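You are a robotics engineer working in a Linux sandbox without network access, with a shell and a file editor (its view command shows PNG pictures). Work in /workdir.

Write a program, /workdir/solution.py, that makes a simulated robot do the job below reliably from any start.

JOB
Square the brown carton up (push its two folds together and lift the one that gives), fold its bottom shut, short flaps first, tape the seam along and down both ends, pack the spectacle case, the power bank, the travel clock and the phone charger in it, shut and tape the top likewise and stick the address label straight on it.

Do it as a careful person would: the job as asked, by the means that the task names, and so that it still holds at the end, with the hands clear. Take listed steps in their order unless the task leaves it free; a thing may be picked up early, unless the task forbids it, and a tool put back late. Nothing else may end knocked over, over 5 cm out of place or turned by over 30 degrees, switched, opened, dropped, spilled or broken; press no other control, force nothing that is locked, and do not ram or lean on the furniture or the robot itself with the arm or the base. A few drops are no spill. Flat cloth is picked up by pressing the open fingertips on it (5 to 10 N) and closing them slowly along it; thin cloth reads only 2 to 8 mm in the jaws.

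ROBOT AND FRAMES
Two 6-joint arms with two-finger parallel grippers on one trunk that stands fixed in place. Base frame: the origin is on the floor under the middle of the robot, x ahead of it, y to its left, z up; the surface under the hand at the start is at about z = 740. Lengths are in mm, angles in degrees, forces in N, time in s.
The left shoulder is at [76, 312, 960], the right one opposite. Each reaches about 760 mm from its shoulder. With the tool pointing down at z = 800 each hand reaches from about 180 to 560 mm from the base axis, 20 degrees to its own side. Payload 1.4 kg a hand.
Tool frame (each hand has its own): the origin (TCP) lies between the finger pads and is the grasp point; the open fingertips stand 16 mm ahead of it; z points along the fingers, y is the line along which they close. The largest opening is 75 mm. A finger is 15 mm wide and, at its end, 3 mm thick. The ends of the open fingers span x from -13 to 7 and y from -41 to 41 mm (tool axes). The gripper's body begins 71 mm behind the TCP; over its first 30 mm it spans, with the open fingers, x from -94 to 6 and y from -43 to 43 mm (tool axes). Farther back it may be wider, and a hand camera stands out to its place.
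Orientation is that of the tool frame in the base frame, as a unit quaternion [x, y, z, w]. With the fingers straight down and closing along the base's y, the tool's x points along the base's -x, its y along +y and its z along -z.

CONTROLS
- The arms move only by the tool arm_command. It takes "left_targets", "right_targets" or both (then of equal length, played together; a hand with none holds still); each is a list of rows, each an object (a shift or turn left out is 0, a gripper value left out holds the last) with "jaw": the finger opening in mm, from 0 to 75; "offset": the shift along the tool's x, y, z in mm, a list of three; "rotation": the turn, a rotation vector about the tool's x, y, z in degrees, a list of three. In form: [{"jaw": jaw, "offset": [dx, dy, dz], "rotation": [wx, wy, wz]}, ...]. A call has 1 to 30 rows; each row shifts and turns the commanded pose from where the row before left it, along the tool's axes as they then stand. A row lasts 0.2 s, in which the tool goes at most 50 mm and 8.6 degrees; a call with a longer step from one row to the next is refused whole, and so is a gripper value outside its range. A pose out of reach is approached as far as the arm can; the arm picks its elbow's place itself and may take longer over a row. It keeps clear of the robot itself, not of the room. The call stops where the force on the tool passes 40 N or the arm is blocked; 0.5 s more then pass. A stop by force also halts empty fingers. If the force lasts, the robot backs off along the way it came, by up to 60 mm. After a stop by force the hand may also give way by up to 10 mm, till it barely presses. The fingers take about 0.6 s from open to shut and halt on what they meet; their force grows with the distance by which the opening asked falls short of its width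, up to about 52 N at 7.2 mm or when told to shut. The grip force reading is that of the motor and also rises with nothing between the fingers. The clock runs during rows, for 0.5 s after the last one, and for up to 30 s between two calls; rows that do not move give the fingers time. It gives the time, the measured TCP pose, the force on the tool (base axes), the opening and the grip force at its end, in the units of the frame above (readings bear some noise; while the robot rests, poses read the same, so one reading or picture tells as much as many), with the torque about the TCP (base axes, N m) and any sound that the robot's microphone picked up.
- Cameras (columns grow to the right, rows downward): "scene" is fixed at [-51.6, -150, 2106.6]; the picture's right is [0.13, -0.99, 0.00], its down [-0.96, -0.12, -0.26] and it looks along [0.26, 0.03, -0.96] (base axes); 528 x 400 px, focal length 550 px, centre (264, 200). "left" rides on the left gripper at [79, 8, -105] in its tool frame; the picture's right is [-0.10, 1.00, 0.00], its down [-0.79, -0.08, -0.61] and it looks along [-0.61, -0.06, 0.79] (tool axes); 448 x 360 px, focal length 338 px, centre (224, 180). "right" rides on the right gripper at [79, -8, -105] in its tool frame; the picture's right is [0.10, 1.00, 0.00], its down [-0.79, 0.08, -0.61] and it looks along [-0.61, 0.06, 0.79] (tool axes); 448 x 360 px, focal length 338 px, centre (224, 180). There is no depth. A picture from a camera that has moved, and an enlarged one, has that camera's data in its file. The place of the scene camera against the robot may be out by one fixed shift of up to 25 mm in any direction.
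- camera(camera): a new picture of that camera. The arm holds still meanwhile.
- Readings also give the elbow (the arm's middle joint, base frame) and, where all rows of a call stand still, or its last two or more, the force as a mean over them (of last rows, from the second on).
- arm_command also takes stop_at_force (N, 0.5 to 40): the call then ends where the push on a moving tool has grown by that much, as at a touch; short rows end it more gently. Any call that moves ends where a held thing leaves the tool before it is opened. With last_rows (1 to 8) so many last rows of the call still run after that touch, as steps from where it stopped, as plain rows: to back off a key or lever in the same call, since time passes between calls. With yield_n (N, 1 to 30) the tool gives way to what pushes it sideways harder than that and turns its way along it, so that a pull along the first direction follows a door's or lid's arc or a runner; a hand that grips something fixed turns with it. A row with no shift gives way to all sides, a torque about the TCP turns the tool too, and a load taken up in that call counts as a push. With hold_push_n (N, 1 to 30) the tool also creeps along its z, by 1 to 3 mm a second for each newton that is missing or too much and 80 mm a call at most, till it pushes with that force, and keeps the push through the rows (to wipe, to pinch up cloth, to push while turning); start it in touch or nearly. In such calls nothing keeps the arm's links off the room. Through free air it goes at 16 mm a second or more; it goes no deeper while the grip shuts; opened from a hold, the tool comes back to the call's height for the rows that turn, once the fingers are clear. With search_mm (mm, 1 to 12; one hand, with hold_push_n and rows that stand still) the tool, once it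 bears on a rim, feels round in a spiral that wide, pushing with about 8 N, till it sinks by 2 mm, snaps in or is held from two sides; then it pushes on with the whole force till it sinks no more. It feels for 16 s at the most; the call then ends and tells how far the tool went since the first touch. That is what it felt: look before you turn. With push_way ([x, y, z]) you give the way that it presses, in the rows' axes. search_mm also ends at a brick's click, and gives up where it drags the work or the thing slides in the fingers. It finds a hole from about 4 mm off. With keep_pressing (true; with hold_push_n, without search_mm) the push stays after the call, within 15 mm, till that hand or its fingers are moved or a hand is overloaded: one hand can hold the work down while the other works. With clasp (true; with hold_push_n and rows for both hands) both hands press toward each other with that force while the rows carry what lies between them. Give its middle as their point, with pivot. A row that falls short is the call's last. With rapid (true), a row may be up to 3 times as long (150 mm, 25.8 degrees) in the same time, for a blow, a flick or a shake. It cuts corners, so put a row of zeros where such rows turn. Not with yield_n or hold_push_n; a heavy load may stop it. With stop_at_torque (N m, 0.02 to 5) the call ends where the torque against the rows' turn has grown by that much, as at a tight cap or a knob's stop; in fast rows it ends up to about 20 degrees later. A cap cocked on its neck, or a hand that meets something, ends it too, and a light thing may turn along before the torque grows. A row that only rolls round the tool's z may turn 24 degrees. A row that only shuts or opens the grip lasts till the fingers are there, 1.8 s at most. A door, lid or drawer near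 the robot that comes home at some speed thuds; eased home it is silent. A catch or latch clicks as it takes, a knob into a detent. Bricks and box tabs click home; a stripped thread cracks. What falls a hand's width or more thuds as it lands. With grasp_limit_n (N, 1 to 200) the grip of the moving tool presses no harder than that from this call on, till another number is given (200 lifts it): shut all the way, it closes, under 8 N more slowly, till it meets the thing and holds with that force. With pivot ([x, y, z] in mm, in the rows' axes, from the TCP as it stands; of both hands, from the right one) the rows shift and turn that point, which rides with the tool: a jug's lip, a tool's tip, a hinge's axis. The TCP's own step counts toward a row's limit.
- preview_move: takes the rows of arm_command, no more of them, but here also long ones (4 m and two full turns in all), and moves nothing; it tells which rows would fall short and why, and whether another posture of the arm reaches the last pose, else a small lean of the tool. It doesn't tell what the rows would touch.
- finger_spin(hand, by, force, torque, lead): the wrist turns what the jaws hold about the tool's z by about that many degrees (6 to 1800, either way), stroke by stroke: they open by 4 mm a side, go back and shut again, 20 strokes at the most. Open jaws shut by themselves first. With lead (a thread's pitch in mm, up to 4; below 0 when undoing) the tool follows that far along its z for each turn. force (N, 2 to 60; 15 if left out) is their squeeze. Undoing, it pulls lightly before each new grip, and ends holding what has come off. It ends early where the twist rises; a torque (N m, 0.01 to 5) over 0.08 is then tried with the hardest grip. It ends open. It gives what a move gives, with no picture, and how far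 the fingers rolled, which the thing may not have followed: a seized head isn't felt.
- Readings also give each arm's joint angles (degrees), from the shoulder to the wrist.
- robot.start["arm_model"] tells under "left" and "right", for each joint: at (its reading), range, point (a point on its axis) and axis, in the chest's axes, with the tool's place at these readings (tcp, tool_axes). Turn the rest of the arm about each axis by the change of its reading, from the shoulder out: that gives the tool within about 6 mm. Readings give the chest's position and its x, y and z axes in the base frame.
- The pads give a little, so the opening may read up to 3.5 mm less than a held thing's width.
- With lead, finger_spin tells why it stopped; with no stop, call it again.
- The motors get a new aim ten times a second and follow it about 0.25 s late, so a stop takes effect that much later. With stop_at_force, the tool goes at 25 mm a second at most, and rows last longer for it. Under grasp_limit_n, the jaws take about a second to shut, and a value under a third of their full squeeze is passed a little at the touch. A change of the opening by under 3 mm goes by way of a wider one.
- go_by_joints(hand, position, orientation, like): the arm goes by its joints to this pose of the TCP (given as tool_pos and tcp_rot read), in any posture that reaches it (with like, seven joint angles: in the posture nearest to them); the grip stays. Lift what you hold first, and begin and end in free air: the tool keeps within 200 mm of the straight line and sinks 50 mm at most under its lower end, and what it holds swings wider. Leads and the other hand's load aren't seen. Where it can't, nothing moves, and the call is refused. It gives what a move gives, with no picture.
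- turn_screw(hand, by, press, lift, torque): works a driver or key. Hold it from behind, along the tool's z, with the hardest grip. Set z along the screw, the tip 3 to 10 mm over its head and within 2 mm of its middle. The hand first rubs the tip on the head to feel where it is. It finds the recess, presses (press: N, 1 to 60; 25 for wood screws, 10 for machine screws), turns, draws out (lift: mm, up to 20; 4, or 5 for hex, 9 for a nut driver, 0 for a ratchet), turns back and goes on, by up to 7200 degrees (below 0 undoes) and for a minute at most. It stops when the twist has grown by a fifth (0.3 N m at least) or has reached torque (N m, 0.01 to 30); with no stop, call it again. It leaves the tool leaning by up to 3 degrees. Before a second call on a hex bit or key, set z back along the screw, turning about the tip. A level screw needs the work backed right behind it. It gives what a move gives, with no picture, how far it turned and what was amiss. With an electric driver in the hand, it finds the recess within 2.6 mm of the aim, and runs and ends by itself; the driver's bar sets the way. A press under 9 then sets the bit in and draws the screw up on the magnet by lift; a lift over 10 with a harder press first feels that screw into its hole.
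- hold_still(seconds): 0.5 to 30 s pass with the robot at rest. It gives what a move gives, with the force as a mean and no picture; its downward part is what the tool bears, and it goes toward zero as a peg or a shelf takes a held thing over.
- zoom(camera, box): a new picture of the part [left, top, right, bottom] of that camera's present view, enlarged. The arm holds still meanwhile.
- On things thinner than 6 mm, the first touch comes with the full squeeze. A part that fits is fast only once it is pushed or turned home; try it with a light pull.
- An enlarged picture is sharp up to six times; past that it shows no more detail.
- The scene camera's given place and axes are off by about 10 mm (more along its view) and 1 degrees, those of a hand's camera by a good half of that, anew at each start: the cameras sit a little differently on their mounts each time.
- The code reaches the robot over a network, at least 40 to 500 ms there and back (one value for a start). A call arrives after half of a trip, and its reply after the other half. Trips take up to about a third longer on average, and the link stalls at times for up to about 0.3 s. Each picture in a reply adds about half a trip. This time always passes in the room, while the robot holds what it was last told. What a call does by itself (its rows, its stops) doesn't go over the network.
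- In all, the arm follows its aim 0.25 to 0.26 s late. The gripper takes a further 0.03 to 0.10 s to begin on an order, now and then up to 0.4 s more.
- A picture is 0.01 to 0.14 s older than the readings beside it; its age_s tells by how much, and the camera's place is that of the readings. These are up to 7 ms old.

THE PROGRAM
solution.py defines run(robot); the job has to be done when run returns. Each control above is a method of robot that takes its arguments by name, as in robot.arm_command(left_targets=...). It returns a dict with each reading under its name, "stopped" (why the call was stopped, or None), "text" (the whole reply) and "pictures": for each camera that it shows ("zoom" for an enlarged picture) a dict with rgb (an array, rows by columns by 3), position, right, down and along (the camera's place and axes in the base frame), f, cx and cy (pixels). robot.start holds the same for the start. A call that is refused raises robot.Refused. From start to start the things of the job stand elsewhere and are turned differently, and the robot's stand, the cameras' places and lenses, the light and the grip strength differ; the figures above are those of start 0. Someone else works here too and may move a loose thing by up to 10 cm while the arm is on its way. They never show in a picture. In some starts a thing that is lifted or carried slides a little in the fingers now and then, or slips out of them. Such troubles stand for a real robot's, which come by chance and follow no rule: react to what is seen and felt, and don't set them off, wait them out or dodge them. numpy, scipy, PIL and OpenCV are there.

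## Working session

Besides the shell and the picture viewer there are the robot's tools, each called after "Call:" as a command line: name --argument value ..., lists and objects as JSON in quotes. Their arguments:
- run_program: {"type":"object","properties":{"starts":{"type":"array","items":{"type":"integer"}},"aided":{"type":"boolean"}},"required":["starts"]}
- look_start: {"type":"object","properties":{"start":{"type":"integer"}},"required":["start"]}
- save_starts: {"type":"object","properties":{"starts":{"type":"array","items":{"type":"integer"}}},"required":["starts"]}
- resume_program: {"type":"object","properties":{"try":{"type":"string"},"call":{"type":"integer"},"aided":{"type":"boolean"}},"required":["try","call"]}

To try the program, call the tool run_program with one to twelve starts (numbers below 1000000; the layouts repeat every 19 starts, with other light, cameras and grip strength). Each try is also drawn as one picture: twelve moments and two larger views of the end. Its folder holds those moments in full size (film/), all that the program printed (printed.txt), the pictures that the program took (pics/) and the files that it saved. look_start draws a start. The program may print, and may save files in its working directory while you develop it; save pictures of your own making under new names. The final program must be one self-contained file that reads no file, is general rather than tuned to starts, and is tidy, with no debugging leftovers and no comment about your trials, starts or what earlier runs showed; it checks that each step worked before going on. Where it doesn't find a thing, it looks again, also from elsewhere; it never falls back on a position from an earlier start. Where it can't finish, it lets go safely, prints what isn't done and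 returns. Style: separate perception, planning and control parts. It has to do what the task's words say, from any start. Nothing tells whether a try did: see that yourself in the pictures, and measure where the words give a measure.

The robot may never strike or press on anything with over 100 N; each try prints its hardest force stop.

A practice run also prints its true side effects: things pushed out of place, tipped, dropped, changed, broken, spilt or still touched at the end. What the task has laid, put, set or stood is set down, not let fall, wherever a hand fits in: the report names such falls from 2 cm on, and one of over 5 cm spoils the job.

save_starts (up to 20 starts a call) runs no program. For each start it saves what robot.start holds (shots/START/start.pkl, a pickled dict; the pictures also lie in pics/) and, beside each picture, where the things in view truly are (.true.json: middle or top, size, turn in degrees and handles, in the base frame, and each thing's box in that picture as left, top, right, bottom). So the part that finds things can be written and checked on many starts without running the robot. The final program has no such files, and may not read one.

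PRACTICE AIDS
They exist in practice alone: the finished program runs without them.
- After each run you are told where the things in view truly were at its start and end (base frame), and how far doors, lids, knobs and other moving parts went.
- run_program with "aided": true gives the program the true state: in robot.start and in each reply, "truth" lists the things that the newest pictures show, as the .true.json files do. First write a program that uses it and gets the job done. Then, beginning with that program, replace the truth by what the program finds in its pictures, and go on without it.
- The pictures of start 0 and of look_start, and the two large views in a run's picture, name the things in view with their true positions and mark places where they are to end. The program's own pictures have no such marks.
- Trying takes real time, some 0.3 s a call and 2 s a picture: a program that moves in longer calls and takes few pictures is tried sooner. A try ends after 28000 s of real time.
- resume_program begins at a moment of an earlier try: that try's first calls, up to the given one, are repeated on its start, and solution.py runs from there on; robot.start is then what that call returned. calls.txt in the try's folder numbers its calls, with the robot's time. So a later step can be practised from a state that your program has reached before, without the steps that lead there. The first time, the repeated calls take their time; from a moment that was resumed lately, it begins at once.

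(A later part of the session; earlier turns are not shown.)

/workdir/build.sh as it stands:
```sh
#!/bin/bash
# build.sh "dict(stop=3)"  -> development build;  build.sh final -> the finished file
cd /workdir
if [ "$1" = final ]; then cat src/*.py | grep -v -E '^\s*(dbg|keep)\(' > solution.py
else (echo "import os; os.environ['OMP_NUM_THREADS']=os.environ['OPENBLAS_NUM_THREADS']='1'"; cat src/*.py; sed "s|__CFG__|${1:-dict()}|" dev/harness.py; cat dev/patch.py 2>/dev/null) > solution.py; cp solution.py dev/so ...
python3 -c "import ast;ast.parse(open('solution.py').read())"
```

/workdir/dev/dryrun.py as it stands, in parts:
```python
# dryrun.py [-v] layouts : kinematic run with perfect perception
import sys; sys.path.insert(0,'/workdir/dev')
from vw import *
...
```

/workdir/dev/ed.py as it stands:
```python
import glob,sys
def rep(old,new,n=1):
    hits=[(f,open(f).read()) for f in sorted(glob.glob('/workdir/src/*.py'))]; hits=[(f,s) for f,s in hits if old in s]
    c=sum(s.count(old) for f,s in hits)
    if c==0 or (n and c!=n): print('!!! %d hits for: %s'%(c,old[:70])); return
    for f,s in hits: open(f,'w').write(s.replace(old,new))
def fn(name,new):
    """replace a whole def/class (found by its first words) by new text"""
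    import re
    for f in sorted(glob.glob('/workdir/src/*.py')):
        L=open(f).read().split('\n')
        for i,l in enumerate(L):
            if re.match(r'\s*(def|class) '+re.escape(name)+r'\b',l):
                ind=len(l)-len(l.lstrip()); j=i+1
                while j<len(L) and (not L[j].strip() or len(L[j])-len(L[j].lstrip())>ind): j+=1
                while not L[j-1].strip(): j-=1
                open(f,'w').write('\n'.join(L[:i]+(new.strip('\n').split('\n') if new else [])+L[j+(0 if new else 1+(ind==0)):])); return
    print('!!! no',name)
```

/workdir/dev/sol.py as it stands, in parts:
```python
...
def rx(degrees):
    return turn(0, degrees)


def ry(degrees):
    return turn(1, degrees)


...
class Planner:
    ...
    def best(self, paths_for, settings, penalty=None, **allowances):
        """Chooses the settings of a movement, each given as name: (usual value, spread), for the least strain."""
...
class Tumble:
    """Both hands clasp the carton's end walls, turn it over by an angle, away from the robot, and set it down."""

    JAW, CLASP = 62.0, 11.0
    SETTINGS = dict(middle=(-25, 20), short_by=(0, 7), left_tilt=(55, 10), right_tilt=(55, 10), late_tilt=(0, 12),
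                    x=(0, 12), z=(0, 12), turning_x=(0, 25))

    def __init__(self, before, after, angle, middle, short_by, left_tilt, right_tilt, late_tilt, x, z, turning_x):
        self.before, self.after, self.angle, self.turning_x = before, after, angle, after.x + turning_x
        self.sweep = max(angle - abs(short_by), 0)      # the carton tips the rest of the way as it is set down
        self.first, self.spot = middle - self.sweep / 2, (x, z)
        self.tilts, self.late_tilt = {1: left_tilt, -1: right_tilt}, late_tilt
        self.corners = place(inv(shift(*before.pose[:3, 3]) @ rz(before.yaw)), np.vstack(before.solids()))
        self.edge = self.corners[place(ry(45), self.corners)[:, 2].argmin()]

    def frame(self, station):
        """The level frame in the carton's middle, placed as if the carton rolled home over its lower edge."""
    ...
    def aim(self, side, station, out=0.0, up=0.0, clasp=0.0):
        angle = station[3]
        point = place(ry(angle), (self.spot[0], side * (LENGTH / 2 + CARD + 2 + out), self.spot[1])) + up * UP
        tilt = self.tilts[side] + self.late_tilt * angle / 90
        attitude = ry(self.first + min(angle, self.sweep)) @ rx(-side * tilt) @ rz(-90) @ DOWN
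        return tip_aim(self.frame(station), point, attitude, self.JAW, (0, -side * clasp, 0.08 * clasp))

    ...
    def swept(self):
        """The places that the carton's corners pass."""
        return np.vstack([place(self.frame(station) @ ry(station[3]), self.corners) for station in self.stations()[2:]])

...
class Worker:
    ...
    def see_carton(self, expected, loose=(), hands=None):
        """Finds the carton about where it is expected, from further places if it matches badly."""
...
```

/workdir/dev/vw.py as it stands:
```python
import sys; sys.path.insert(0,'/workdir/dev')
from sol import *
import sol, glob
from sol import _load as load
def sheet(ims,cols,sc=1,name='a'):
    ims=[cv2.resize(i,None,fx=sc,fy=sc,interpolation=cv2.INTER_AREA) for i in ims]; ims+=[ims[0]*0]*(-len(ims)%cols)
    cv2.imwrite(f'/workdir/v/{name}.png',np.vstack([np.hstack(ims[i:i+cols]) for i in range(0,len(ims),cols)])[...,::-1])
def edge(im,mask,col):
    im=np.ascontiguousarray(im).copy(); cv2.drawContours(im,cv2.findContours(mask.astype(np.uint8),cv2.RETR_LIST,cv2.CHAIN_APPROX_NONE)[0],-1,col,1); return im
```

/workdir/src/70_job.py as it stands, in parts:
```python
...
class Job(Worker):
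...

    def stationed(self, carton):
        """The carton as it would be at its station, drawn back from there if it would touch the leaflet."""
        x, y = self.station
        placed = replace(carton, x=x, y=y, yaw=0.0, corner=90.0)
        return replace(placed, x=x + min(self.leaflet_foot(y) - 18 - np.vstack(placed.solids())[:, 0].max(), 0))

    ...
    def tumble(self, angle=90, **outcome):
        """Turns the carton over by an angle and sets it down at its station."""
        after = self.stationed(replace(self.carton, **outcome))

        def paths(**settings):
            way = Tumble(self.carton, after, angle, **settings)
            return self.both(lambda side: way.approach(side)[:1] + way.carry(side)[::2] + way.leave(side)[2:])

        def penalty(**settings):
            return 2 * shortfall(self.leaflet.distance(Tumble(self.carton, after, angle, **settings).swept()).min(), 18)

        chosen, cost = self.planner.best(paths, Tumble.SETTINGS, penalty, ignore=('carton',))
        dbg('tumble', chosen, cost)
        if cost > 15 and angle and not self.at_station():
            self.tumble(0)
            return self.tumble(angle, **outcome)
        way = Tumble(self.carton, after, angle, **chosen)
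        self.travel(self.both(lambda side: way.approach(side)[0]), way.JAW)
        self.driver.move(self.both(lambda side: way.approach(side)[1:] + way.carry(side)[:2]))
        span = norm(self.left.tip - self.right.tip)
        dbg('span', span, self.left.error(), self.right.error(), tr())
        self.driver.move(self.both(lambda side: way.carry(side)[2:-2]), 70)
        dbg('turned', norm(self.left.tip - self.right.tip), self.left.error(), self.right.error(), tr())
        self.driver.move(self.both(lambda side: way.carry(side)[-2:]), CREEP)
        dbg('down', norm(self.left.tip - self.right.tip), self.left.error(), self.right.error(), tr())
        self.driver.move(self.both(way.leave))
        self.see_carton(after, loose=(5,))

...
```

```bash
cd /workdir && cat > /tmp/e.py <<'EOF'
import sys; sys.path.insert(0,'/workdir/dev')
from ed import *
rep("""    JAW, CLASP = 62.0, 11.0
    SETTINGS = dict(middle=(-25, 20), short_by=(0, 7), left_tilt=(55, 10), right_tilt=(55, 10), late_tilt=(0, 12),
                    x=(0, 12), z=(0, 12), turning_x=(0, 25))

    def __init__(self, before, after, angle, middle, short_by, left_tilt, right_tilt, late_tilt, x, z, turning_x):
""","""    JAW, CLASP = 62.0, 7.0
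    TILTS = {1: 57.0, -1: 53.0}         # any steeper, and the hands' bodies would meet the walls
    SETTINGS = dict(middle=(-20, 20), short_by=(0, 7), x=(0, 12), z=(0, 12), turning_x=(0, 25))

    def __init__(self, before, after, angle, middle, short_by, x, z, turning_x):
""")
rep("""        self.tilts, self.late_tilt = {1: left_tilt, -1: right_tilt}, late_tilt
""","")
rep("""        tilt = self.tilts[side] + self.late_tilt * angle / 90
        attitude = ry(self.first + min(angle, self.sweep)) @ rx(-side * tilt)""","""        attitude = ry(self.first + min(angle, self.sweep)) @ rx(-side * self.TILTS[side])""")
rep("def stationed(self, carton):","def stationed(self, carton, yaw=0.0):")
rep("placed = replace(carton, x=x, y=y, yaw=0.0, corner=90.0)","placed = replace(carton, x=x, y=y, yaw=yaw, corner=90.0)")
rep("""        after = self.stationed(replace(self.carton, **outcome))

        def paths(**settings):
            way = Tumble(self.carton, after, angle, **settings)
""","""        def way_for(yaw, **settings):
            return Tumble(self.carton, self.stationed(replace(self.carton, **outcome), yaw * angle / 90), angle, **settings)

        def paths(**settings):
            way = way_for(**settings)
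""")
rep("Tumble(self.carton, after, angle, **settings).swept()","way_for(**settings).swept()")
rep("self.planner.best(paths, Tumble.SETTINGS, penalty","self.planner.best(paths, dict(Tumble.SETTINGS, yaw=(0, 14)), penalty")
rep("way = Tumble(self.carton, after, angle, **chosen)","way = way_for(**chosen)")
rep("self.see_carton(after, loose=(5,))","self.see_carton(way.after, loose=(5,))")
EOF
python3 /tmp/e.py; ./build.sh "dict(stop=9)"; export SKIP=3,7,8,9 STOP=12; python3 dev/dryrun.py -v 9 0 3 | grep -E '==|tumble|FAIL' > /tmp/d1.txt 2>&1 & python3 dev/dryrun.py -v 12 15 18 | grep -E '==|tumble|FAIL'; wait; cat /tmp/d1.txt
```

```text
== 12 flat 490,-195/0 st 420 cpu 15 
    5:tumble {middle=-26.5 short_by=0.3 x=1.8 z=1.5 turning_x=1.1 yaw=-7.0} 0.5  pen0.0
    6:tumble {middle=-20.0 short_by=0.0 x=0.0 z=0.0 turning_x=0.0 yaw=0.0} 0.0  pen0.0
    10:tumble {middle=-21.4 short_by=0.0 x=-1.5 z=1.8 turning_x=2.7 yaw=-5.4} 0.3  pen0.0
    11:tumble {middle=-18.8 short_by=2.4 x=-6.0 z=-0.1 turning_x=-1.6 yaw=-5.0} 0.7  pen0.0
== 15 flat 340,-245/0 st 395 cpu 7 
    4:FAIL the right camera has no place to look from ['square_up', 'see_carton', 'look', 'look_posture'] 1874
== 18 flat 291,-139/10 st 386 cpu 15 
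    5:tumble {middle=-9.1 short_by=8.2 x=14.4 z=9.1 turning_x=-6.8 yaw=-9.2} 14.1 l7J4=84 pen1.4
    6:tumble {middle=-20.0 short_by=0.0 x=0.0 z=0.0 turning_x=0.0 yaw=0.0} 0.0  pen0.0
    10:tumble {middle=-15.9 short_by=-0.5 x=-0.6 z=0.4 turning_x=-4.7 yaw=-5.7} 0.3  pen0.0
    11:tumble {middle=-17.1 short_by=5.9 x=-7.7 z=1.0 turning_x=4.9 yaw=-0.5} 3.2 l1*J4=-83 pen0.2
== 9 flat 340,-145/0 st 396 cpu 18 
    5:tumble {middle=-11.1 short_by=-6.7 x=10.4 z=-5.5 turning_x=6.0 yaw=-9.2} 6.3  pen1.4
    6:tumble {middle=-20.0 short_by=0.0 x=0.0 z=0.0 turning_x=0.0 yaw=0.0} 0.0  pen0.0
    10:tumble {middle=-21.7 short_by=2.5 x=4.0 z=-0.7 turning_x=0.1 yaw=-1.8} 0.3  pen0.0
    11:tumble {middle=-13.7 short_by=-3.3 x=-6.9 z=-1.5 turning_x=1.9 yaw=-4.4} 3.8  pen2.1
== 0 flat 271,-113/5 st 396 cpu 28 
    5:tumble {middle=-1.8 short_by=-13.6 x=22.0 z=-14.4 turning_x=-31.3 yaw=-7.9} 52.2 l0J3=171 r7J4=85 pen1.5
    5:tumble {middle=-20.0 short_by=0.0 x=0.0 z=0.0 turning_x=0.0 yaw=0.0} 2.1  pen2.1
    5:tumble {middle=-14.7 short_by=7.8 x=3.4 z=11.6 turning_x=11.7 yaw=-10.0} 9.2 l1*J4=-84 pen2.1
    6:tumble {middle=-20.0 short_by=0.0 x=0.0 z=0.0 turning_x=0.0 yaw=0.0} 0.0  pen0.0
    10:tumble {middle=-21.5 short_by=-1.4 x=4.4 z=1.0 turning_x=-2.7 yaw=-3.6} 0.3  pen0.0
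    11:tumble {middle=-14.6 short_by=-3.4 x=-8.4 z=-3.1 turning_x=-2.7 yaw=-5.0} 3.9  pen2.1
== 3 flat 485,-263/1 st 405 cpu 17 
    5:tumble {middle=-24.2 short_by=1.1 x=-0.4 z=-2.1 turning_x=-1.8 yaw=-6.7} 0.4  pen0.0
    10:tumble {middle=-26.0 short_by=1.1 x=1.9 z=1.8 turning_x=2.1 yaw=-1.8} 0.2  pen0.0
    11:tumble {middle=-14.3 short_by=2.3 x=-7.0 z=3.5 turning_x=-2.0 yaw=-6.5} 1.3  pen0.0
```

```bash
cd /workdir && ls && wc -l src/*.py && cat build.sh && cat dev/lg.sh && cat dev/harness.py
```

```text
build.sh
dev
pics
runs
shots
solution.py
src
start0
states
v
   163 src/10_geometry.py
   188 src/20_robot.py
   157 src/30_things.py
   174 src/40_views.py
   201 src/45_finding.py
   167 src/50_planning.py
   281 src/55_movements.py
   187 src/60_control.py
   210 src/65_handling.py
   413 src/70_job.py
  2141 total
#!/bin/bash
# build.sh "dict(stop=3)"  -> development build;  build.sh final -> the finished file
cd /workdir
if [ "$1" = final ]; then cat src/*.py | grep -v -E '^\s*(dbg|keep)\(' > solution.py
else (echo "import os; os.environ['OMP_NUM_THREADS']=os.environ['OPENBLAS_NUM_THREADS']='1'"; cat src/*.py; sed "s|__CFG__|${1:-dict()}|" dev/harness.py; cat dev/patch.py 2>/dev/null) > solution.py; cp solution.py dev/sol.py; fi
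python3 -c "import ast;ast.parse(open('solution.py').read())"
#!/bin/bash
# lg.sh [run number] [pattern]: debug lines of all starts of a run
cd /workdir; R=${1:-$(ls runs | tail -1 | cut -d_ -f1)}
for d in $(ls -d runs/${R}_start* | sort -t t -k3 -n); do echo "== $d"; grep -E "${2:-!!|^# |Error|Setback}" $d/log.txt | grep -v -E 'STEP|DONE|Traceback' | cut -c1-${3:-200}; done

# ---- development harness (not part of the final file) ----
import os, pickle, time, sys, traceback, hashlib, json, io
np.set_printoptions(precision=1, suppress=True, linewidth=200)
cv2.setNumThreads(1)
CFG = __CFG__
class _H: n = 0; truth = {}; log = None; last = None; t0 = time.time(); k = 0
def _f(a): return '%.1f' % a if isinstance(a, (float, np.floating)) else '{' + ' '.join(f'{k}={_f(v)}' for k, v in a.items()) + '}' if isinstance(a, dict) else str(a)
def dbg(*a): print('#', _H.n, *map(_f, a), file=_H.log, flush=True)
class _P(pickle.Pickler):
    def persistent_id(s, o):
        if isinstance(o, _Spy): return '@robot'
        if isinstance(o, type) and globals().get(o.__name__) is o and o.__module__ == __name__: return o.__name__
class _U(pickle.Unpickler):
    def persistent_load(s, k): return getattr(_H, 'spy', None) if k == '@robot' else globals()[k]
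def _dump(o, f):
    with open(f, 'wb') as g: _P(g).dump(o)
def _load(f): return _U(open(f, 'rb')).load()
def keep(name, data):
    _H.k += 1; _dump((data, _H.truth), f'k_{_H.n:04d}_{name}.pkl')
def _key(r): return hashlib.md5(repr([round(r['clock'], 0) * 0, r['left_joint angles'], r['right_joint angles']]).encode()).hexdigest()[:12]
def T(name): return _H.truth.get(name)
def tr(*names):
    o = []
    for k, t in _H.truth.items():
        if 'now' in t and abs(t['now']) > 2.5 and not names: o.append(''.join(w[0] for w in k.split()) + ':%.0f' % t['now'] + '?' * (t['n'] < _H.n))
        if k in names or (k == 'brown carton' and not names): o.append('%s %d,%d,%d y%d t%d' % (k[-6:], *t['centre'], t['yaw'], t['tilt']) + '?' * (t['n'] < _H.n))
    return ' '.join(sorted(o))
def vs_truth(th, pose):
    t = T(th.name) or T('red ' + th.name)
    if pose is None: return 'none'
    p = place(pose, (-141.5, 51, 0) if 'gun' in th.name else (0, 0, 0))[:2]; o = '%.0f,%.0f/%.0f' % (*p, heading(pose))
    return o + (' err %.1f,%.1f/%.1f' % (*(p - t['centre'][:2]), wrap(heading(pose) - t['yaw'] - 90 * ('gun' not in th.name), th.symmetry)) if t else '')
def carton_vs_truth(c):
    o = '%.0f,%.0f/%.1f c%.1f f%s' % (c.x, c.y, c.yaw, c.corner, np.round(c.flaps).astype(int)); t = T('brown carton')
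    if not t: return o
    e = min((c.wall(k)[0][:3, 3] - t['centre'] for k in (0, 1)), key=norm)
    return o + ' err %s | %s' % (e, tr())
class _Spy:
    def __init__(s, r): s._r = r; s.start = r.start; s.Refused = r.Refused; s._see(r.start)
    def _see(s, r):
        for t in r.get('truth') or []: _H.truth[t['name'].replace('brown carton ', '')] = dict(t, n=_H.n)
        if 'left_tool_pos' in r: _H.last = r
    def __getattr__(s, name):
        def call(**kw):
            try: r = getattr(s._r, name)(**kw)
            except s.Refused as e: dbg('REFUSED', name, e); raise
            _H.n += 1; s._see(r)
            ex = ' | '.join(l for l in r['text'].split('\n') if not l.startswith(('left_', 'right_', 'chest', 'clock', 'left joints', 'right joints', 'stops so far')))
            if name not in ('camera', 'zoom', 'preview_move'): print(_H.n, name[:3], ' '.join(f"{h[0]}{np.round(r[h+'_tool_pos']).astype(int).tolist()} w{r[h+'_width']:.0f}".replace(', ', ',') for h in ('left', 'right') if h + '_targets' in kw or kw.get('hand') == h), tr(), '!! ' + ex if ex else '', file=_H.log, flush=True)
            return r
        return call
def run(robot):
    _H.log = open('log.txt', 'w'); _H.spy = spy = _Spy(robot); first = 0
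    if robot.start['clock'] > 0:
        f = CFG.get('state') or f'/workdir/states/{_key(robot.start)}.pkl'
        job, first, _H.n, _H.truth = _load(f); spy._see(robot.start); job.driver._take(robot.start)
    else: job = Job(spy)
    if 'patch' in globals(): patch(job)
    for k, (name, step) in list(enumerate(job.steps()))[first:CFG.get('stop')]:
        dbg('STEP', k, name)
        try: job.attempt(step) if CFG.get('retry') else step()
        except Exception as e:
            dbg(traceback.format_exc()); print('FAIL', k, name, _H.n, repr(e)[:200]); break
        job.driver.wait(0.5)
        _dump((job, k + 1, _H.n, _H.truth), f'/workdir/states/{_key(_H.last)}.pkl'); _dump((job, k + 1, _H.n, _H.truth), f'state_{k + 1}.pkl')
        print(f'{k + 1}@{_H.n}', end=' '); dbg('DONE', k, 'clock', _H.last['clock'], 'real', time.time() - _H.t0, 'cpu', time.process_time())
    print('real', round(time.time() - _H.t0), 'cpu', round(time.process_time()))
def explain(P, paths, ignore=(), touching=(), alone=False):
    o = []; J = {}; W = {}
    for arm, aims in paths.items():
        J[arm] = q = arm.solve(np.array([a.pose for a in aims])); W[arm] = w = max(arm.width if a.jaw is None else a.jaw for a in aims)
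        l = q + arm.effort_for(q, [a.force for a in aims], aims[0].at) / STIFFNESS
        for tag, z in (('', q), ('*', l)):
            m = np.minimum(z - arm.offsets - JOINT_RANGE[0], JOINT_RANGE[1] - z + arm.offsets); i, j = np.unravel_index(m.argmin(), m.shape)
            if m.min() < 5 and (not tag or np.abs(l - q)[i].max() > 1): o.append(f'{arm.name[0]}{i}{tag}J{j + 1}={z[i, j]:.0f}')
        for n in P.obstacles:
            if n in ignore: continue
            g = P.room_gap(arm, l if n == 'robot' else q, w, set(P.obstacles) - {n}, touching)
            if g.min() < 7:
                c, r = arm.spheres(q[g.argmin()], w); s = np.abs(np.min([b.distance(c) - r for b in P.obstacles[n]], 0) - g.min()).argmin()
                o.append(f'{arm.name[0]}{g.argmin()}s{s}:{n[-7:]}={g.min():.0f}')
    if not alone:
        a = next(iter(paths)); b = P.other(a); g = P.arm_gap(a, J[a], W[a], J.get(b), W.get(b))
        if g.min() < 8: o.append(f'arms{g.argmin()}={g.min():.0f}')
    return ' '.join(o)
class _C(float): pass
_best = Planner.best
def _best2(P, paths_for, settings, penalty=None, **k):
    ch, c = _best(P, paths_for, settings, penalty, **k); c = _C(c); c.why = explain(P, paths_for(**ch), **k) + (' pen%.1f' % penalty(**ch) if penalty else ''); return ch, c
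Planner.best = _best2
_f0 = _f
def _f(a): return '%.1f %s' % (a, a.why) if isinstance(a, _C) else _f0(a)
```

```bash
cd /workdir && cat src/70_job.py
```

```text
# ======================================================================================================
# THE JOB
# ======================================================================================================

class Job(Worker):
    """The steps of the job."""

    def __init__(self, robot):
        super().__init__(robot)
        self.station = None         # where the carton stands while it is worked on
        self.gun_home = None
        self.views = []             # the pictures taken for the calibration

    def calibrate(self):
        """Learns the arms' and the cameras' errors from pictures of the leaflet, and where that stands."""
        obstacles = self.planner.obstacles
        obstacles['unseen things'] = [Box(shift(600, 0, TABLE), vec(600, 1500, 100))]
        obstacles['leaflet'] = [Box(shift(830, -250, TABLE), vec(300, 350, 300))]
        obstacles['unseen back'] = [Box(shift(740, 0, 1000), vec(100, 1500, 900))]
        calibration, views, target = Calibration(self.hands), [], vec(600, -230, TABLE + 130)
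        for _ in range(3):
            tours = [self.planner.varied_look_postures(hand, target, 11) for hand in self.hands]
            for postures in zip(*tours):
                self.travel(dict(zip(self.hands, postures)), OPEN, rest=2)
                views += [self.driver.view(hand) for hand in self.hands]
            matches = matched_features(views)
            miss = calibration.fit(views, matches)
            self.leaflet = find_leaflet(feature_points(views, matches, 0.8), 3, self.rng)
            dbg('cal', len(matches[0]), '%.2f' % miss, self.leaflet.pose[:3, 3], self.leaflet.half, self.leaflet.pose[:3, 2] * 10, T('carton leaflet'))
            if self.leaflet and len(matches[0]) > 1500 and miss < 0.8:
                obstacles['leaflet'] = [self.leaflet]
                obstacles['unseen back'] = [Box(shift(self.leaflet.pose[0, 3] + 210, 0, 1000), vec(100, 1500, 900))]
                self.views = views
                return
            target = self.leaflet.pose[:3, 3] if self.leaflet else target + (0, 200, 0)
        raise Setback('the cameras could not be calibrated')

    def leaflet_foot(self, y):
        """The x at which the leaflet meets the table."""
        normal, middle = self.leaflet.pose[:3, 2], self.leaflet.pose[:3, 3]
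        return middle[0] - normal[1:] @ (vec(y, TABLE) - middle[1:]) / normal[0]

    def survey(self):
        """Finds the table's edges and all the things."""
        views = self.sweep_table()
        Calibration(self.hands).fit(self.views + views, matched_features(self.views + views))
        self.views = []
        for hand in self.hands:
            hand.table_tint = table_tint([view for view in views if view.arm is hand])
        self.table = TableTop(views, self.leaflet.pose[0, 3] + 20)
        keep('survey', (views, self.leaflet))
        dbg('table', self.table.outline.min(0), self.table.outline.max(0))
        missing = [thing for thing in (self.feeder, self.gun, *self.items) if not self.spot(thing, views)]
        if missing:
            self.seek(missing)
        self.gun_home = self.gun.pose
        middle = self.leaflet.pose[1, 3]
        rough, _ = find_carton(Carton(self.leaflet_foot(middle) - 170, middle), views, roam=120)
        self.note(rough)
        self.lay_out()

    def lay_out(self):
        """Chooses the carton's station, in reach of both arms between the table's edge and the leaflet."""
        right_end = self.table.outline[:, 0, 1].min()
        self.planner.obstacles['unseen things'] = [Box(shift(700, right_end - 215, TABLE), vec(700, 200, 200))]
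        y = -115.0
        x = next(x for x in range(405, 600, 5) if self.table.room([(x - WIDTH / 2, y)]) > 22)
        self.station = min(x, self.leaflet_foot(y) - WIDTH / 2 - 25), y
        dbg('station', self.station)

    def make_room(self):
        """Moves aside the items that lie where the hands and the carton will need to be."""
        fold = on_table(self.carton.x, self.carton.y, self.carton.yaw) @ shift(y=Squaring.FOLD)
        zones = [Box(fold @ shift(30, -100), vec(80, 210, 200)), Box(fold @ shift(0, -100), vec(135, 140, 200)),
                 Box(on_table(*self.station) @ shift(-20, -100), vec(125, 270, 200))]
        for item in sorted(self.items, key=lambda item: -item.pose[1, 3]):
            if min(zone.distance(item.solids()[0]).min() for zone in zones) < 0:
                self.stand_aside(self.right)
                self.move_item(self.left, item, product(range(240, 560, 30), range(40, 400, 30)),
                               lambda pose: self.crowding(item, pose, zones) + norm(pose[:2, 3] - (340, 200)) / 200)

    def plan_squaring(self):
        def paths(**settings):
            way = Squaring(self.carton, **settings)
            return {self.left: [way.left(12, 40), way.left(12, 2), way.left(0, 2, (0, -18, -2)), way.left(angle=60),
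                                way.left(angle=95)],
                    self.right: [way.right(20, 40), way.right(20, 2), way.right(0, 8, (0, 18, 0)), way.right(angle=60),
                                 way.right(angle=95)]}

        settings = dict(x=(0, 20), left_tilt=(35, 8), left_late_tilt=(53, 4), left_lean=(-5, 15), right_tilt=(35, 5),
                        right_lean=(-8, 12))
        chosen, cost = self.planner.best(paths, settings, ignore=('carton',), touching=('table',))
        dbg('squaring', chosen, cost)
        return Squaring(self.carton, **chosen)

    def square_up(self):
        """Pushes the folds together, lifts the right one and carries it well past square, as the card springs back."""
        left, right, move = self.left, self.right, self.driver.move
        self.see_carton(self.carton)
        way = self.plan_squaring()

        def tips():
            return place(inv(way.frame), [left.tip, right.tip])

        self.travel({left: way.left(12, 45), right: way.right(16, 45)}, 0)
        move({left: way.left(12, 12), right: way.right(16, 12)}, BRISK)
        move({left: way.left(12, -2, (0, 0, -3)), right: way.right(16, -2, (0, 0, -3))}, CREEP, rest=1)
        (_, stop, left_level), (_, _, right_level) = tips()
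        dbg('levels', tips().ravel())
        move({right: way.right(14, right_level + 7)}, CREEP)
        self.driver.settle(right, tolerance=0.8)
        move({right: way.right(6, right_level + 7)}, CREEP)
        self.driver.settle(right, tolerance=0.8)
        way.left_fold = stop
        move({right: way.right(-3, right_level + 7, (0, 2, 0))}, CREEP)
        at_left, at_right = tips()
        dbg('contact', tips().ravel())
        out = stop - at_right[1] - 2 * way.FOLD

        def both(angle, force):
            push = force * way.diagonal(angle)
            return {left: way.left(0, left_level, -push - 2 * UP, angle),
                    right: way.right(out, right_level + np.interp(angle, (0, 90), (7, -2)), push, angle)}

        for angle, force in ((0, 18), (10, 18), (18, 14), (28, 9), (40, 5), (60, 2), (75, 2), (90, 2)):
            move(both(angle, force), rest=2 * (force > 15))
            dbg(angle, force, tips().ravel(), tr())
            if np.abs(right.error() @ way.frame[:3, :3])[1] > 45:
                move({hand: hand.here() for hand in self.hands}, BRISK)
                move({hand: hand.aim.moved((0, 20 * hand.side, 50)) for hand in self.hands})
                raise Setback('the fingers slid off the fold')

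        def over(angle, force):
            return way.right(out, right_level - 2, force * unit(vec(0, cos(angle), -sin(angle) - 2 * (angle > 136))), angle)

        move({right: over(95, 4)})
        move({left: [left.here(), left.here().moved(along(way.frame, 0, 25, 50))]})
        move({left: left.aim.moved(along(way.frame, -30, 130, 80))}, BRISK)
        move({right: [over(angle, 4 - (angle > 136)) for angle in (105, 115, 125, 135, 141, 146)]})
        dbg('over', tips().ravel(), tr())
        self.driver.wait(16)
        move({right: [over(angle, 0) for angle in (135, 125, 105, 85)]})
        move({right: right.aim.moved(along(way.frame, 0, -50, 40))})
        x, y, _ = place(way.frame, (0, way.left_fold - LENGTH / 2 - 10, 0))
        self.see_carton(replace(self.carton, x=x, y=y, corner=87.0), loose=(10,))
        if self.carton.corner < 78:
            raise Setback('the carton sprang back')

    def stationed(self, carton, yaw=0.0):
        """The carton as it would be at its station, drawn back from there if it would touch the leaflet."""
        x, y = self.station
        placed = replace(carton, x=x, y=y, yaw=yaw, corner=90.0)
        return replace(placed, x=x + min(self.leaflet_foot(y) - 18 - np.vstack(placed.solids())[:, 0].max(), 0))

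    def at_station(self):
        distance, angle = apart(self.carton.pose, self.stationed(self.carton).pose)
        return distance < 25 and angle < 7

    def set_straight(self):
        """Clasps the carton and sets it down again till it stands square at its station."""
        for _ in range(3):
            if not self.at_station() or abs(self.carton.corner - 90) > 4:
                self.tumble(0)

    def tumble(self, angle=90, **outcome):
        """Turns the carton over by an angle and sets it down at its station."""
        def way_for(yaw, **settings):
            return Tumble(self.carton, self.stationed(replace(self.carton, **outcome), yaw * angle / 90), angle, **settings)

        def paths(**settings):
            way = way_for(**settings)
            return self.both(lambda side: way.approach(side)[:1] + way.carry(side)[::2] + way.leave(side)[2:])

        def penalty(**settings):
            return 2 * shortfall(self.leaflet.distance(way_for(**settings).swept()).min(), 18)

        chosen, cost = self.planner.best(paths, dict(Tumble.SETTINGS, yaw=(0, 14)), penalty, ignore=('carton',))
        dbg('tumble', chosen, cost)
        if cost > 15 and angle and not self.at_station():
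            self.tumble(0)
            return self.tumble(angle, **outcome)
        way = way_for(**chosen)
        self.travel(self.both(lambda side: way.approach(side)[0]), way.JAW)
        self.driver.move(self.both(lambda side: way.approach(side)[1:] + way.carry(side)[:2]))
        span = norm(self.left.tip - self.right.tip)
        dbg('span', span, self.left.error(), self.right.error(), tr())
        self.driver.move(self.both(lambda side: way.carry(side)[2:-2]), 70)
        dbg('turned', norm(self.left.tip - self.right.tip), self.left.error(), self.right.error(), tr())
        self.driver.move(self.both(lambda side: way.carry(side)[-2:]), CREEP)
        dbg('down', norm(self.left.tip - self.right.tip), self.left.error(), self.right.error(), tr())
        self.driver.move(self.both(way.leave))
        self.see_carton(way.after, loose=(5,))

    def shift_gun(self, pose_for, settings, paths_for=lambda pose: []):
        """Lifts the gun a little and lays it down at the best of the poses that some settings give."""
        def paths(tilt, **others):
            pose = pose_for(**others)
            return {self.right: [Aim(at @ gun_grip(tilt), Gun.JAW) for at in (self.gun.pose, pose)] + paths_for(pose)}

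        def plan():
            chosen, cost = self.planner.best(
                paths, dict(tilt=(0, 15), **settings), lambda tilt, **others: self.gun_crowding(pose_for(**others)),
                ignore=(self.gun.name,), touching=('table',), alone=True)
            dbg('gun shift', chosen, cost)
            return gun_grip(chosen.pop('tilt')), pose_for(**chosen)

        self.set_down(self.right, self.gun, *self.pick_up(self.right, self.gun, plan))

    def gun_crowding(self, pose):
        centres, radii = place(pose, Gun.SPHERES[:, :3]), Gun.SPHERES[:, 3]
        flat = on_table(self.carton.x, self.carton.y, self.carton.yaw)
        others = [self.leaflet, *self.planner.obstacles['unseen things'], Box(on_table(*self.station), vec(130, 250, 200)),
                  Box(flat, vec(110, Squaring.FOLD + 85, 200))]
        return (shortfall(self.table.room([place(pose, Gun.MASS_CENTRE)]), 40)
                + shortfall(min((box.distance(centres) - radii).min() for box in others), 25))

    def ready_gun(self):
        """Turns the gun on the table, if need be, so that the wrist can take it the way round that taping needs."""
        def taking(pose):
            return [Aim(pose @ Taping.GRIP, Gun.JAW).moved(up * UP) for up in (0, self.HOVER)]

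        def pose_for(x, y, turned):
            return shift(x, y) @ self.gun.pose @ shift(*Gun.ROLL) @ rz(turned) @ shift(*-vec(*Gun.ROLL))

        strain = self.planner.strain({self.right: taking(self.gun.pose)}, (self.gun.name,), ('table',), alone=True)
        if strain + self.gun_crowding(self.gun.pose) > 1:
            self.shift_gun(pose_for, dict(x=(0, 60), y=(0, 60), turned=(20, 30)), lambda pose: taking(pose @ rz(-3)))

    def return_gun(self):
        """Lays the gun back as it was found."""
        distance, angle = apart(self.gun.pose @ shift(*Gun.MASS_CENTRE), self.gun_home @ shift(*Gun.MASS_CENTRE))
        if distance > 20 or angle > 10:
            self.shift_gun(lambda: self.gun_home, {})

    def fold(self, folding):
        """Folds two opposite flaps in, far and long enough for their creases to take a set."""
        self.set_straight()
        chosen, cost = self.planner.best(lambda **settings: self.both(folding(self.carton, **settings).outline),
                                         folding.SETTINGS, lambda **settings: folding(self.carton, **settings).penalty(),
                                         ignore=('carton',))
        dbg('fold', chosen, cost)
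        way = folding(self.carton, **chosen)
        self.travel(self.both(way.approach), 0)
        for stage in way.STAGES:
            self.driver.move(self.both(lambda side: way.aim(side, *stage)))
            dbg(stage, self.left.error(), self.right.error(), tr())
        self.driver.wait(8)
        self.driver.move(self.both(way.leave))
        dbg('left', tr())
        self.see_carton(way.outcome(), loose=(3, 15, 15))

    def hold_shut(self):
        """Presses both long flaps down with the left fingers, one on each side of the seam."""
        chosen, cost = self.planner.best(lambda **settings: {self.left: holding_down(self.carton, **settings)},
                                         dict(tilt=(42, 5)), ignore=('carton',), alone=True)
        dbg('hold', chosen, cost)
        first, *further = holding_down(self.carton, **chosen)
        self.travel({self.left: first}, first.jaw)
        for aim in further:
            self.driver.move({self.left: aim})
            dbg('hold', self.left.error(), tr())
        self.see_carton(replace(self.carton, flaps=(90,) * 4), hands=[self.right])

    def roll(self, way, start, end):
        """Rolls the gun along part of its way in short steps, pulling the harder the more it lags."""
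        pull = 0.0
        for distance in way.steps(start, end):
            self.driver.move({self.right: way.aim(distance, pull=pull)})
            lag = -self.right.error() @ way.forward(distance)
            pull = np.clip(pull + 0.06 * lag, 0, 3)
            dbg('roll', distance, place(inv(way.frame), place(self.right.pose, self.right.aim.at)), lag, pull, self.right.felt(), self.driver.sounds[-3:], len(self.driver.sounds), tr())

    def tape(self):
        """Lays one strip up the right wall, along the seam and down the left wall."""
        left, right, move = self.left, self.right, self.driver.move
        grip, = self.pick_up(right, self.gun, lambda: (Taping.GRIP,))
        way = Taping(self.carton, grip)
        over, *pinning = self.plan_pinning(way)
        self.travel({right: way.aim(-way.END, off=70)}, speed=1.5 * BRISK, rest=2)
        keep('gun', (self.driver.view(left), right.pose @ inv(grip), self.carton))
        move({right: [way.aim(-way.END, off=15), way.aim(-way.END)]}, rest=2)
        self.roll(way, -way.END, way.HELD)
        keep('gun', (self.driver.view(left), right.pose @ inv(grip), self.carton))
        move({left: [left.here(), left.here().moved((0, 25, 35))]})
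        self.stand_aside(left)
        self.roll(way, way.HELD, way.PINNED)
        self.travel({left: over}, 0)
        move({left: pinning})
        self.roll(way, way.PINNED, way.END)
        move({right: way.aim(way.END, off=4)})
        move({left: [left.here(), over]})
        self.stand_aside(left)
        move({right: way.parting()})
        dbg('parted', self.driver.sounds, tr())
        self.set_down(right, self.gun, grip, self.gun.pose)
        self.see_carton(self.carton)

    def plan_pinning(self, way):
        """Where the left fingertips, reaching over the right arm, keep the carton from sliding."""
        def paths(lean, **settings):
            over, _, pressing = way.pinning(**settings)
            last = replace(way, last_lean=lean)
            return {self.left: [over, pressing, pressing],
                    self.right: [last.aim(distance) for distance in (way.PINNED, way.PINNED, way.END)]}

        settings = dict(lean=(82, 6), x=(-55, 8), y=(10, 35), yaw=(-72, 25), pitch=(-28, 12), roll=(25, 35))
        chosen, cost = self.planner.best(paths, settings, touching=('carton', 'table'))
        dbg('pinning', chosen, cost)
        way.last_lean = chosen.pop('lean')
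        return way.pinning(**chosen)

    def pack(self, item):
        """Sets an item down in its place in the carton. The left hand fetches it if the right one cannot reach it."""
        slot = Packing.SLOTS[item.name]

        def packing():
            chosen, cost = self.planner.best(
                lambda **settings: {self.right: Packing(self.carton, item, **settings).way_in()},
                dict(tilt=(slot.tilt, 10), roll=(6, 4), offset=(slot.offset, item.size[0] / 8)),
                ignore=(item.name,), touching=('table', *Packing.SLOTS), alone=True)
            dbg('packing', item.name, chosen, cost)
            return Packing(self.carton, item, **chosen)

        way = packing()
        if self.best_side(self.right, item, item.pose, way.grip)[1] > 3:
            def penalty(pose):
                return self.crowding(item, pose, room=25) + self.best_side(self.right, item, pose, way.grip)[1]

            self.stand_aside(self.right)
            self.move_item(self.left, item, product(range(240, 480, 30), range(10, 170, 30)), penalty)
        self.stand_aside(self.left)
        self.pick_up(self.right, item, lambda: self.best_side(self.right, item, item.pose, way.grip))
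        entry, *further, last = way.way_in()
        self.travel({self.right: entry}, speed=1.5 * BRISK)
        self.driver.settle(self.right, tolerance=2)
        self.driver.move({self.right: further}, 1.5 * SLOW)
        self.driver.settle(self.right, tolerance=2)
        self.driver.move({self.right: last.moved(-5 * UP)}, CREEP)
        dbg('placed', self.right.error(), tr(item.name, 'brown carton'))
        self.right.load = Load()
        self.driver.grip(self.right, item.size[1] + 9)
        self.driver.move({self.right: [*further[::-1], entry]}, 1.5 * SLOW)
        dbg('out', tr(item.name, 'brown carton'))
        item.pose = way.pose
        self.note(item)
        self.see_carton(self.carton)

    def stick_label(self):
        """The left hand lays the label on the top; the right one pins its far end and then presses it on."""
        left, right, move = self.left, self.right, self.driver.move
        self.inspect(left, self.feeder)
        plans = []
        for flip in (-1, 1):
            def paths(**settings):
                way = Labelling(self.feeder, self.carton, flip, **settings)
                return {left: way.to_feeder() + way.from_feeder() + way.laying() + way.leaving()}

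            chosen, cost = self.planner.best(paths, Labelling.SETTINGS, ignore=(self.feeder.name, 'carton'), alone=True)
            dbg('label', flip, chosen, cost)
            plans.append((Labelling(self.feeder, self.carton, flip, **chosen), cost))
        way, _ = min(plans, key=lambda plan: plan[1])
        self.stand_aside(right)
        first, *further = way.to_feeder()
        self.travel({left: first}, first.jaw)
        move({left: further})
        self.driver.settle(left)
        self.driver.grip(left, 0)
        move({left: way.from_feeder()})
        left.load = way.load()
        dbg('taken', tr('address label'))
        first, *further = way.laying()
        self.travel({left: first}, speed=BRISK)
        self.driver.settle(left)
        move({left: further}, CREEP)
        left.load = Load()
        dbg('laid', left.error(), tr('address label', 'brown carton'))
        chosen, cost = self.planner.best(lambda **settings: {right: way.pressing(38, 0, **settings)},
                                         dict(tilt=(25, 10), lean=(-10, 15)), touching=('carton',))
        dbg('press', chosen, cost)
        over, *down = way.pressing(38, 0, **chosen)
        self.travel({right: over}, 0)
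        move({right: down})
        self.driver.grip(left, 10)
        move({left: way.leaving()}, CREEP)
        dbg('left', left.error(), tr('address label', 'brown carton'))
        self.stand_aside(left)
        move({right: [down[0], over]})
        for x in (0, -38):
            over, *down = way.pressing(x, 0, **chosen)
            move({right: [over, *down]}, rest=2)
            move({right: [down[0], over]})
        dbg('pressed', tr('address label', 'brown carton'))
        self.see_carton(self.carton)

    def steps(self):
        def shutting(end):
            return [(f'folding the short {end} flaps', lambda: self.fold(ShortFolding)),
                    (f'folding the long {end} flaps', lambda: self.fold(LongFolding)),
                    (f'holding the {end} shut', self.hold_shut), (f'taping the {end}', self.tape)]

        return [('calibrating', self.calibrate), ('finding the things', self.survey), ('making room', self.make_room),
                ('laying the tape gun ready', self.ready_gun), ('squaring the carton up', self.square_up),
                ('standing it up', lambda: self.tumble(lying=False)), *shutting('bottom'),
                ('laying the carton down', lambda: self.tumble(lying=True, other_end_shut=True, flaps=(0,) * 4)),
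                ('standing it on its bottom', lambda: self.tumble(lying=False)),
                *[(f'packing the {item.name}', lambda item=item: self.pack(item)) for item in self.items],
                *shutting('top'), ('sticking the label on', self.stick_label), ('laying the tape gun back', self.return_gun)]


def run(robot):
    job = Job(robot)
    for name, step in job.steps():
        step()
```

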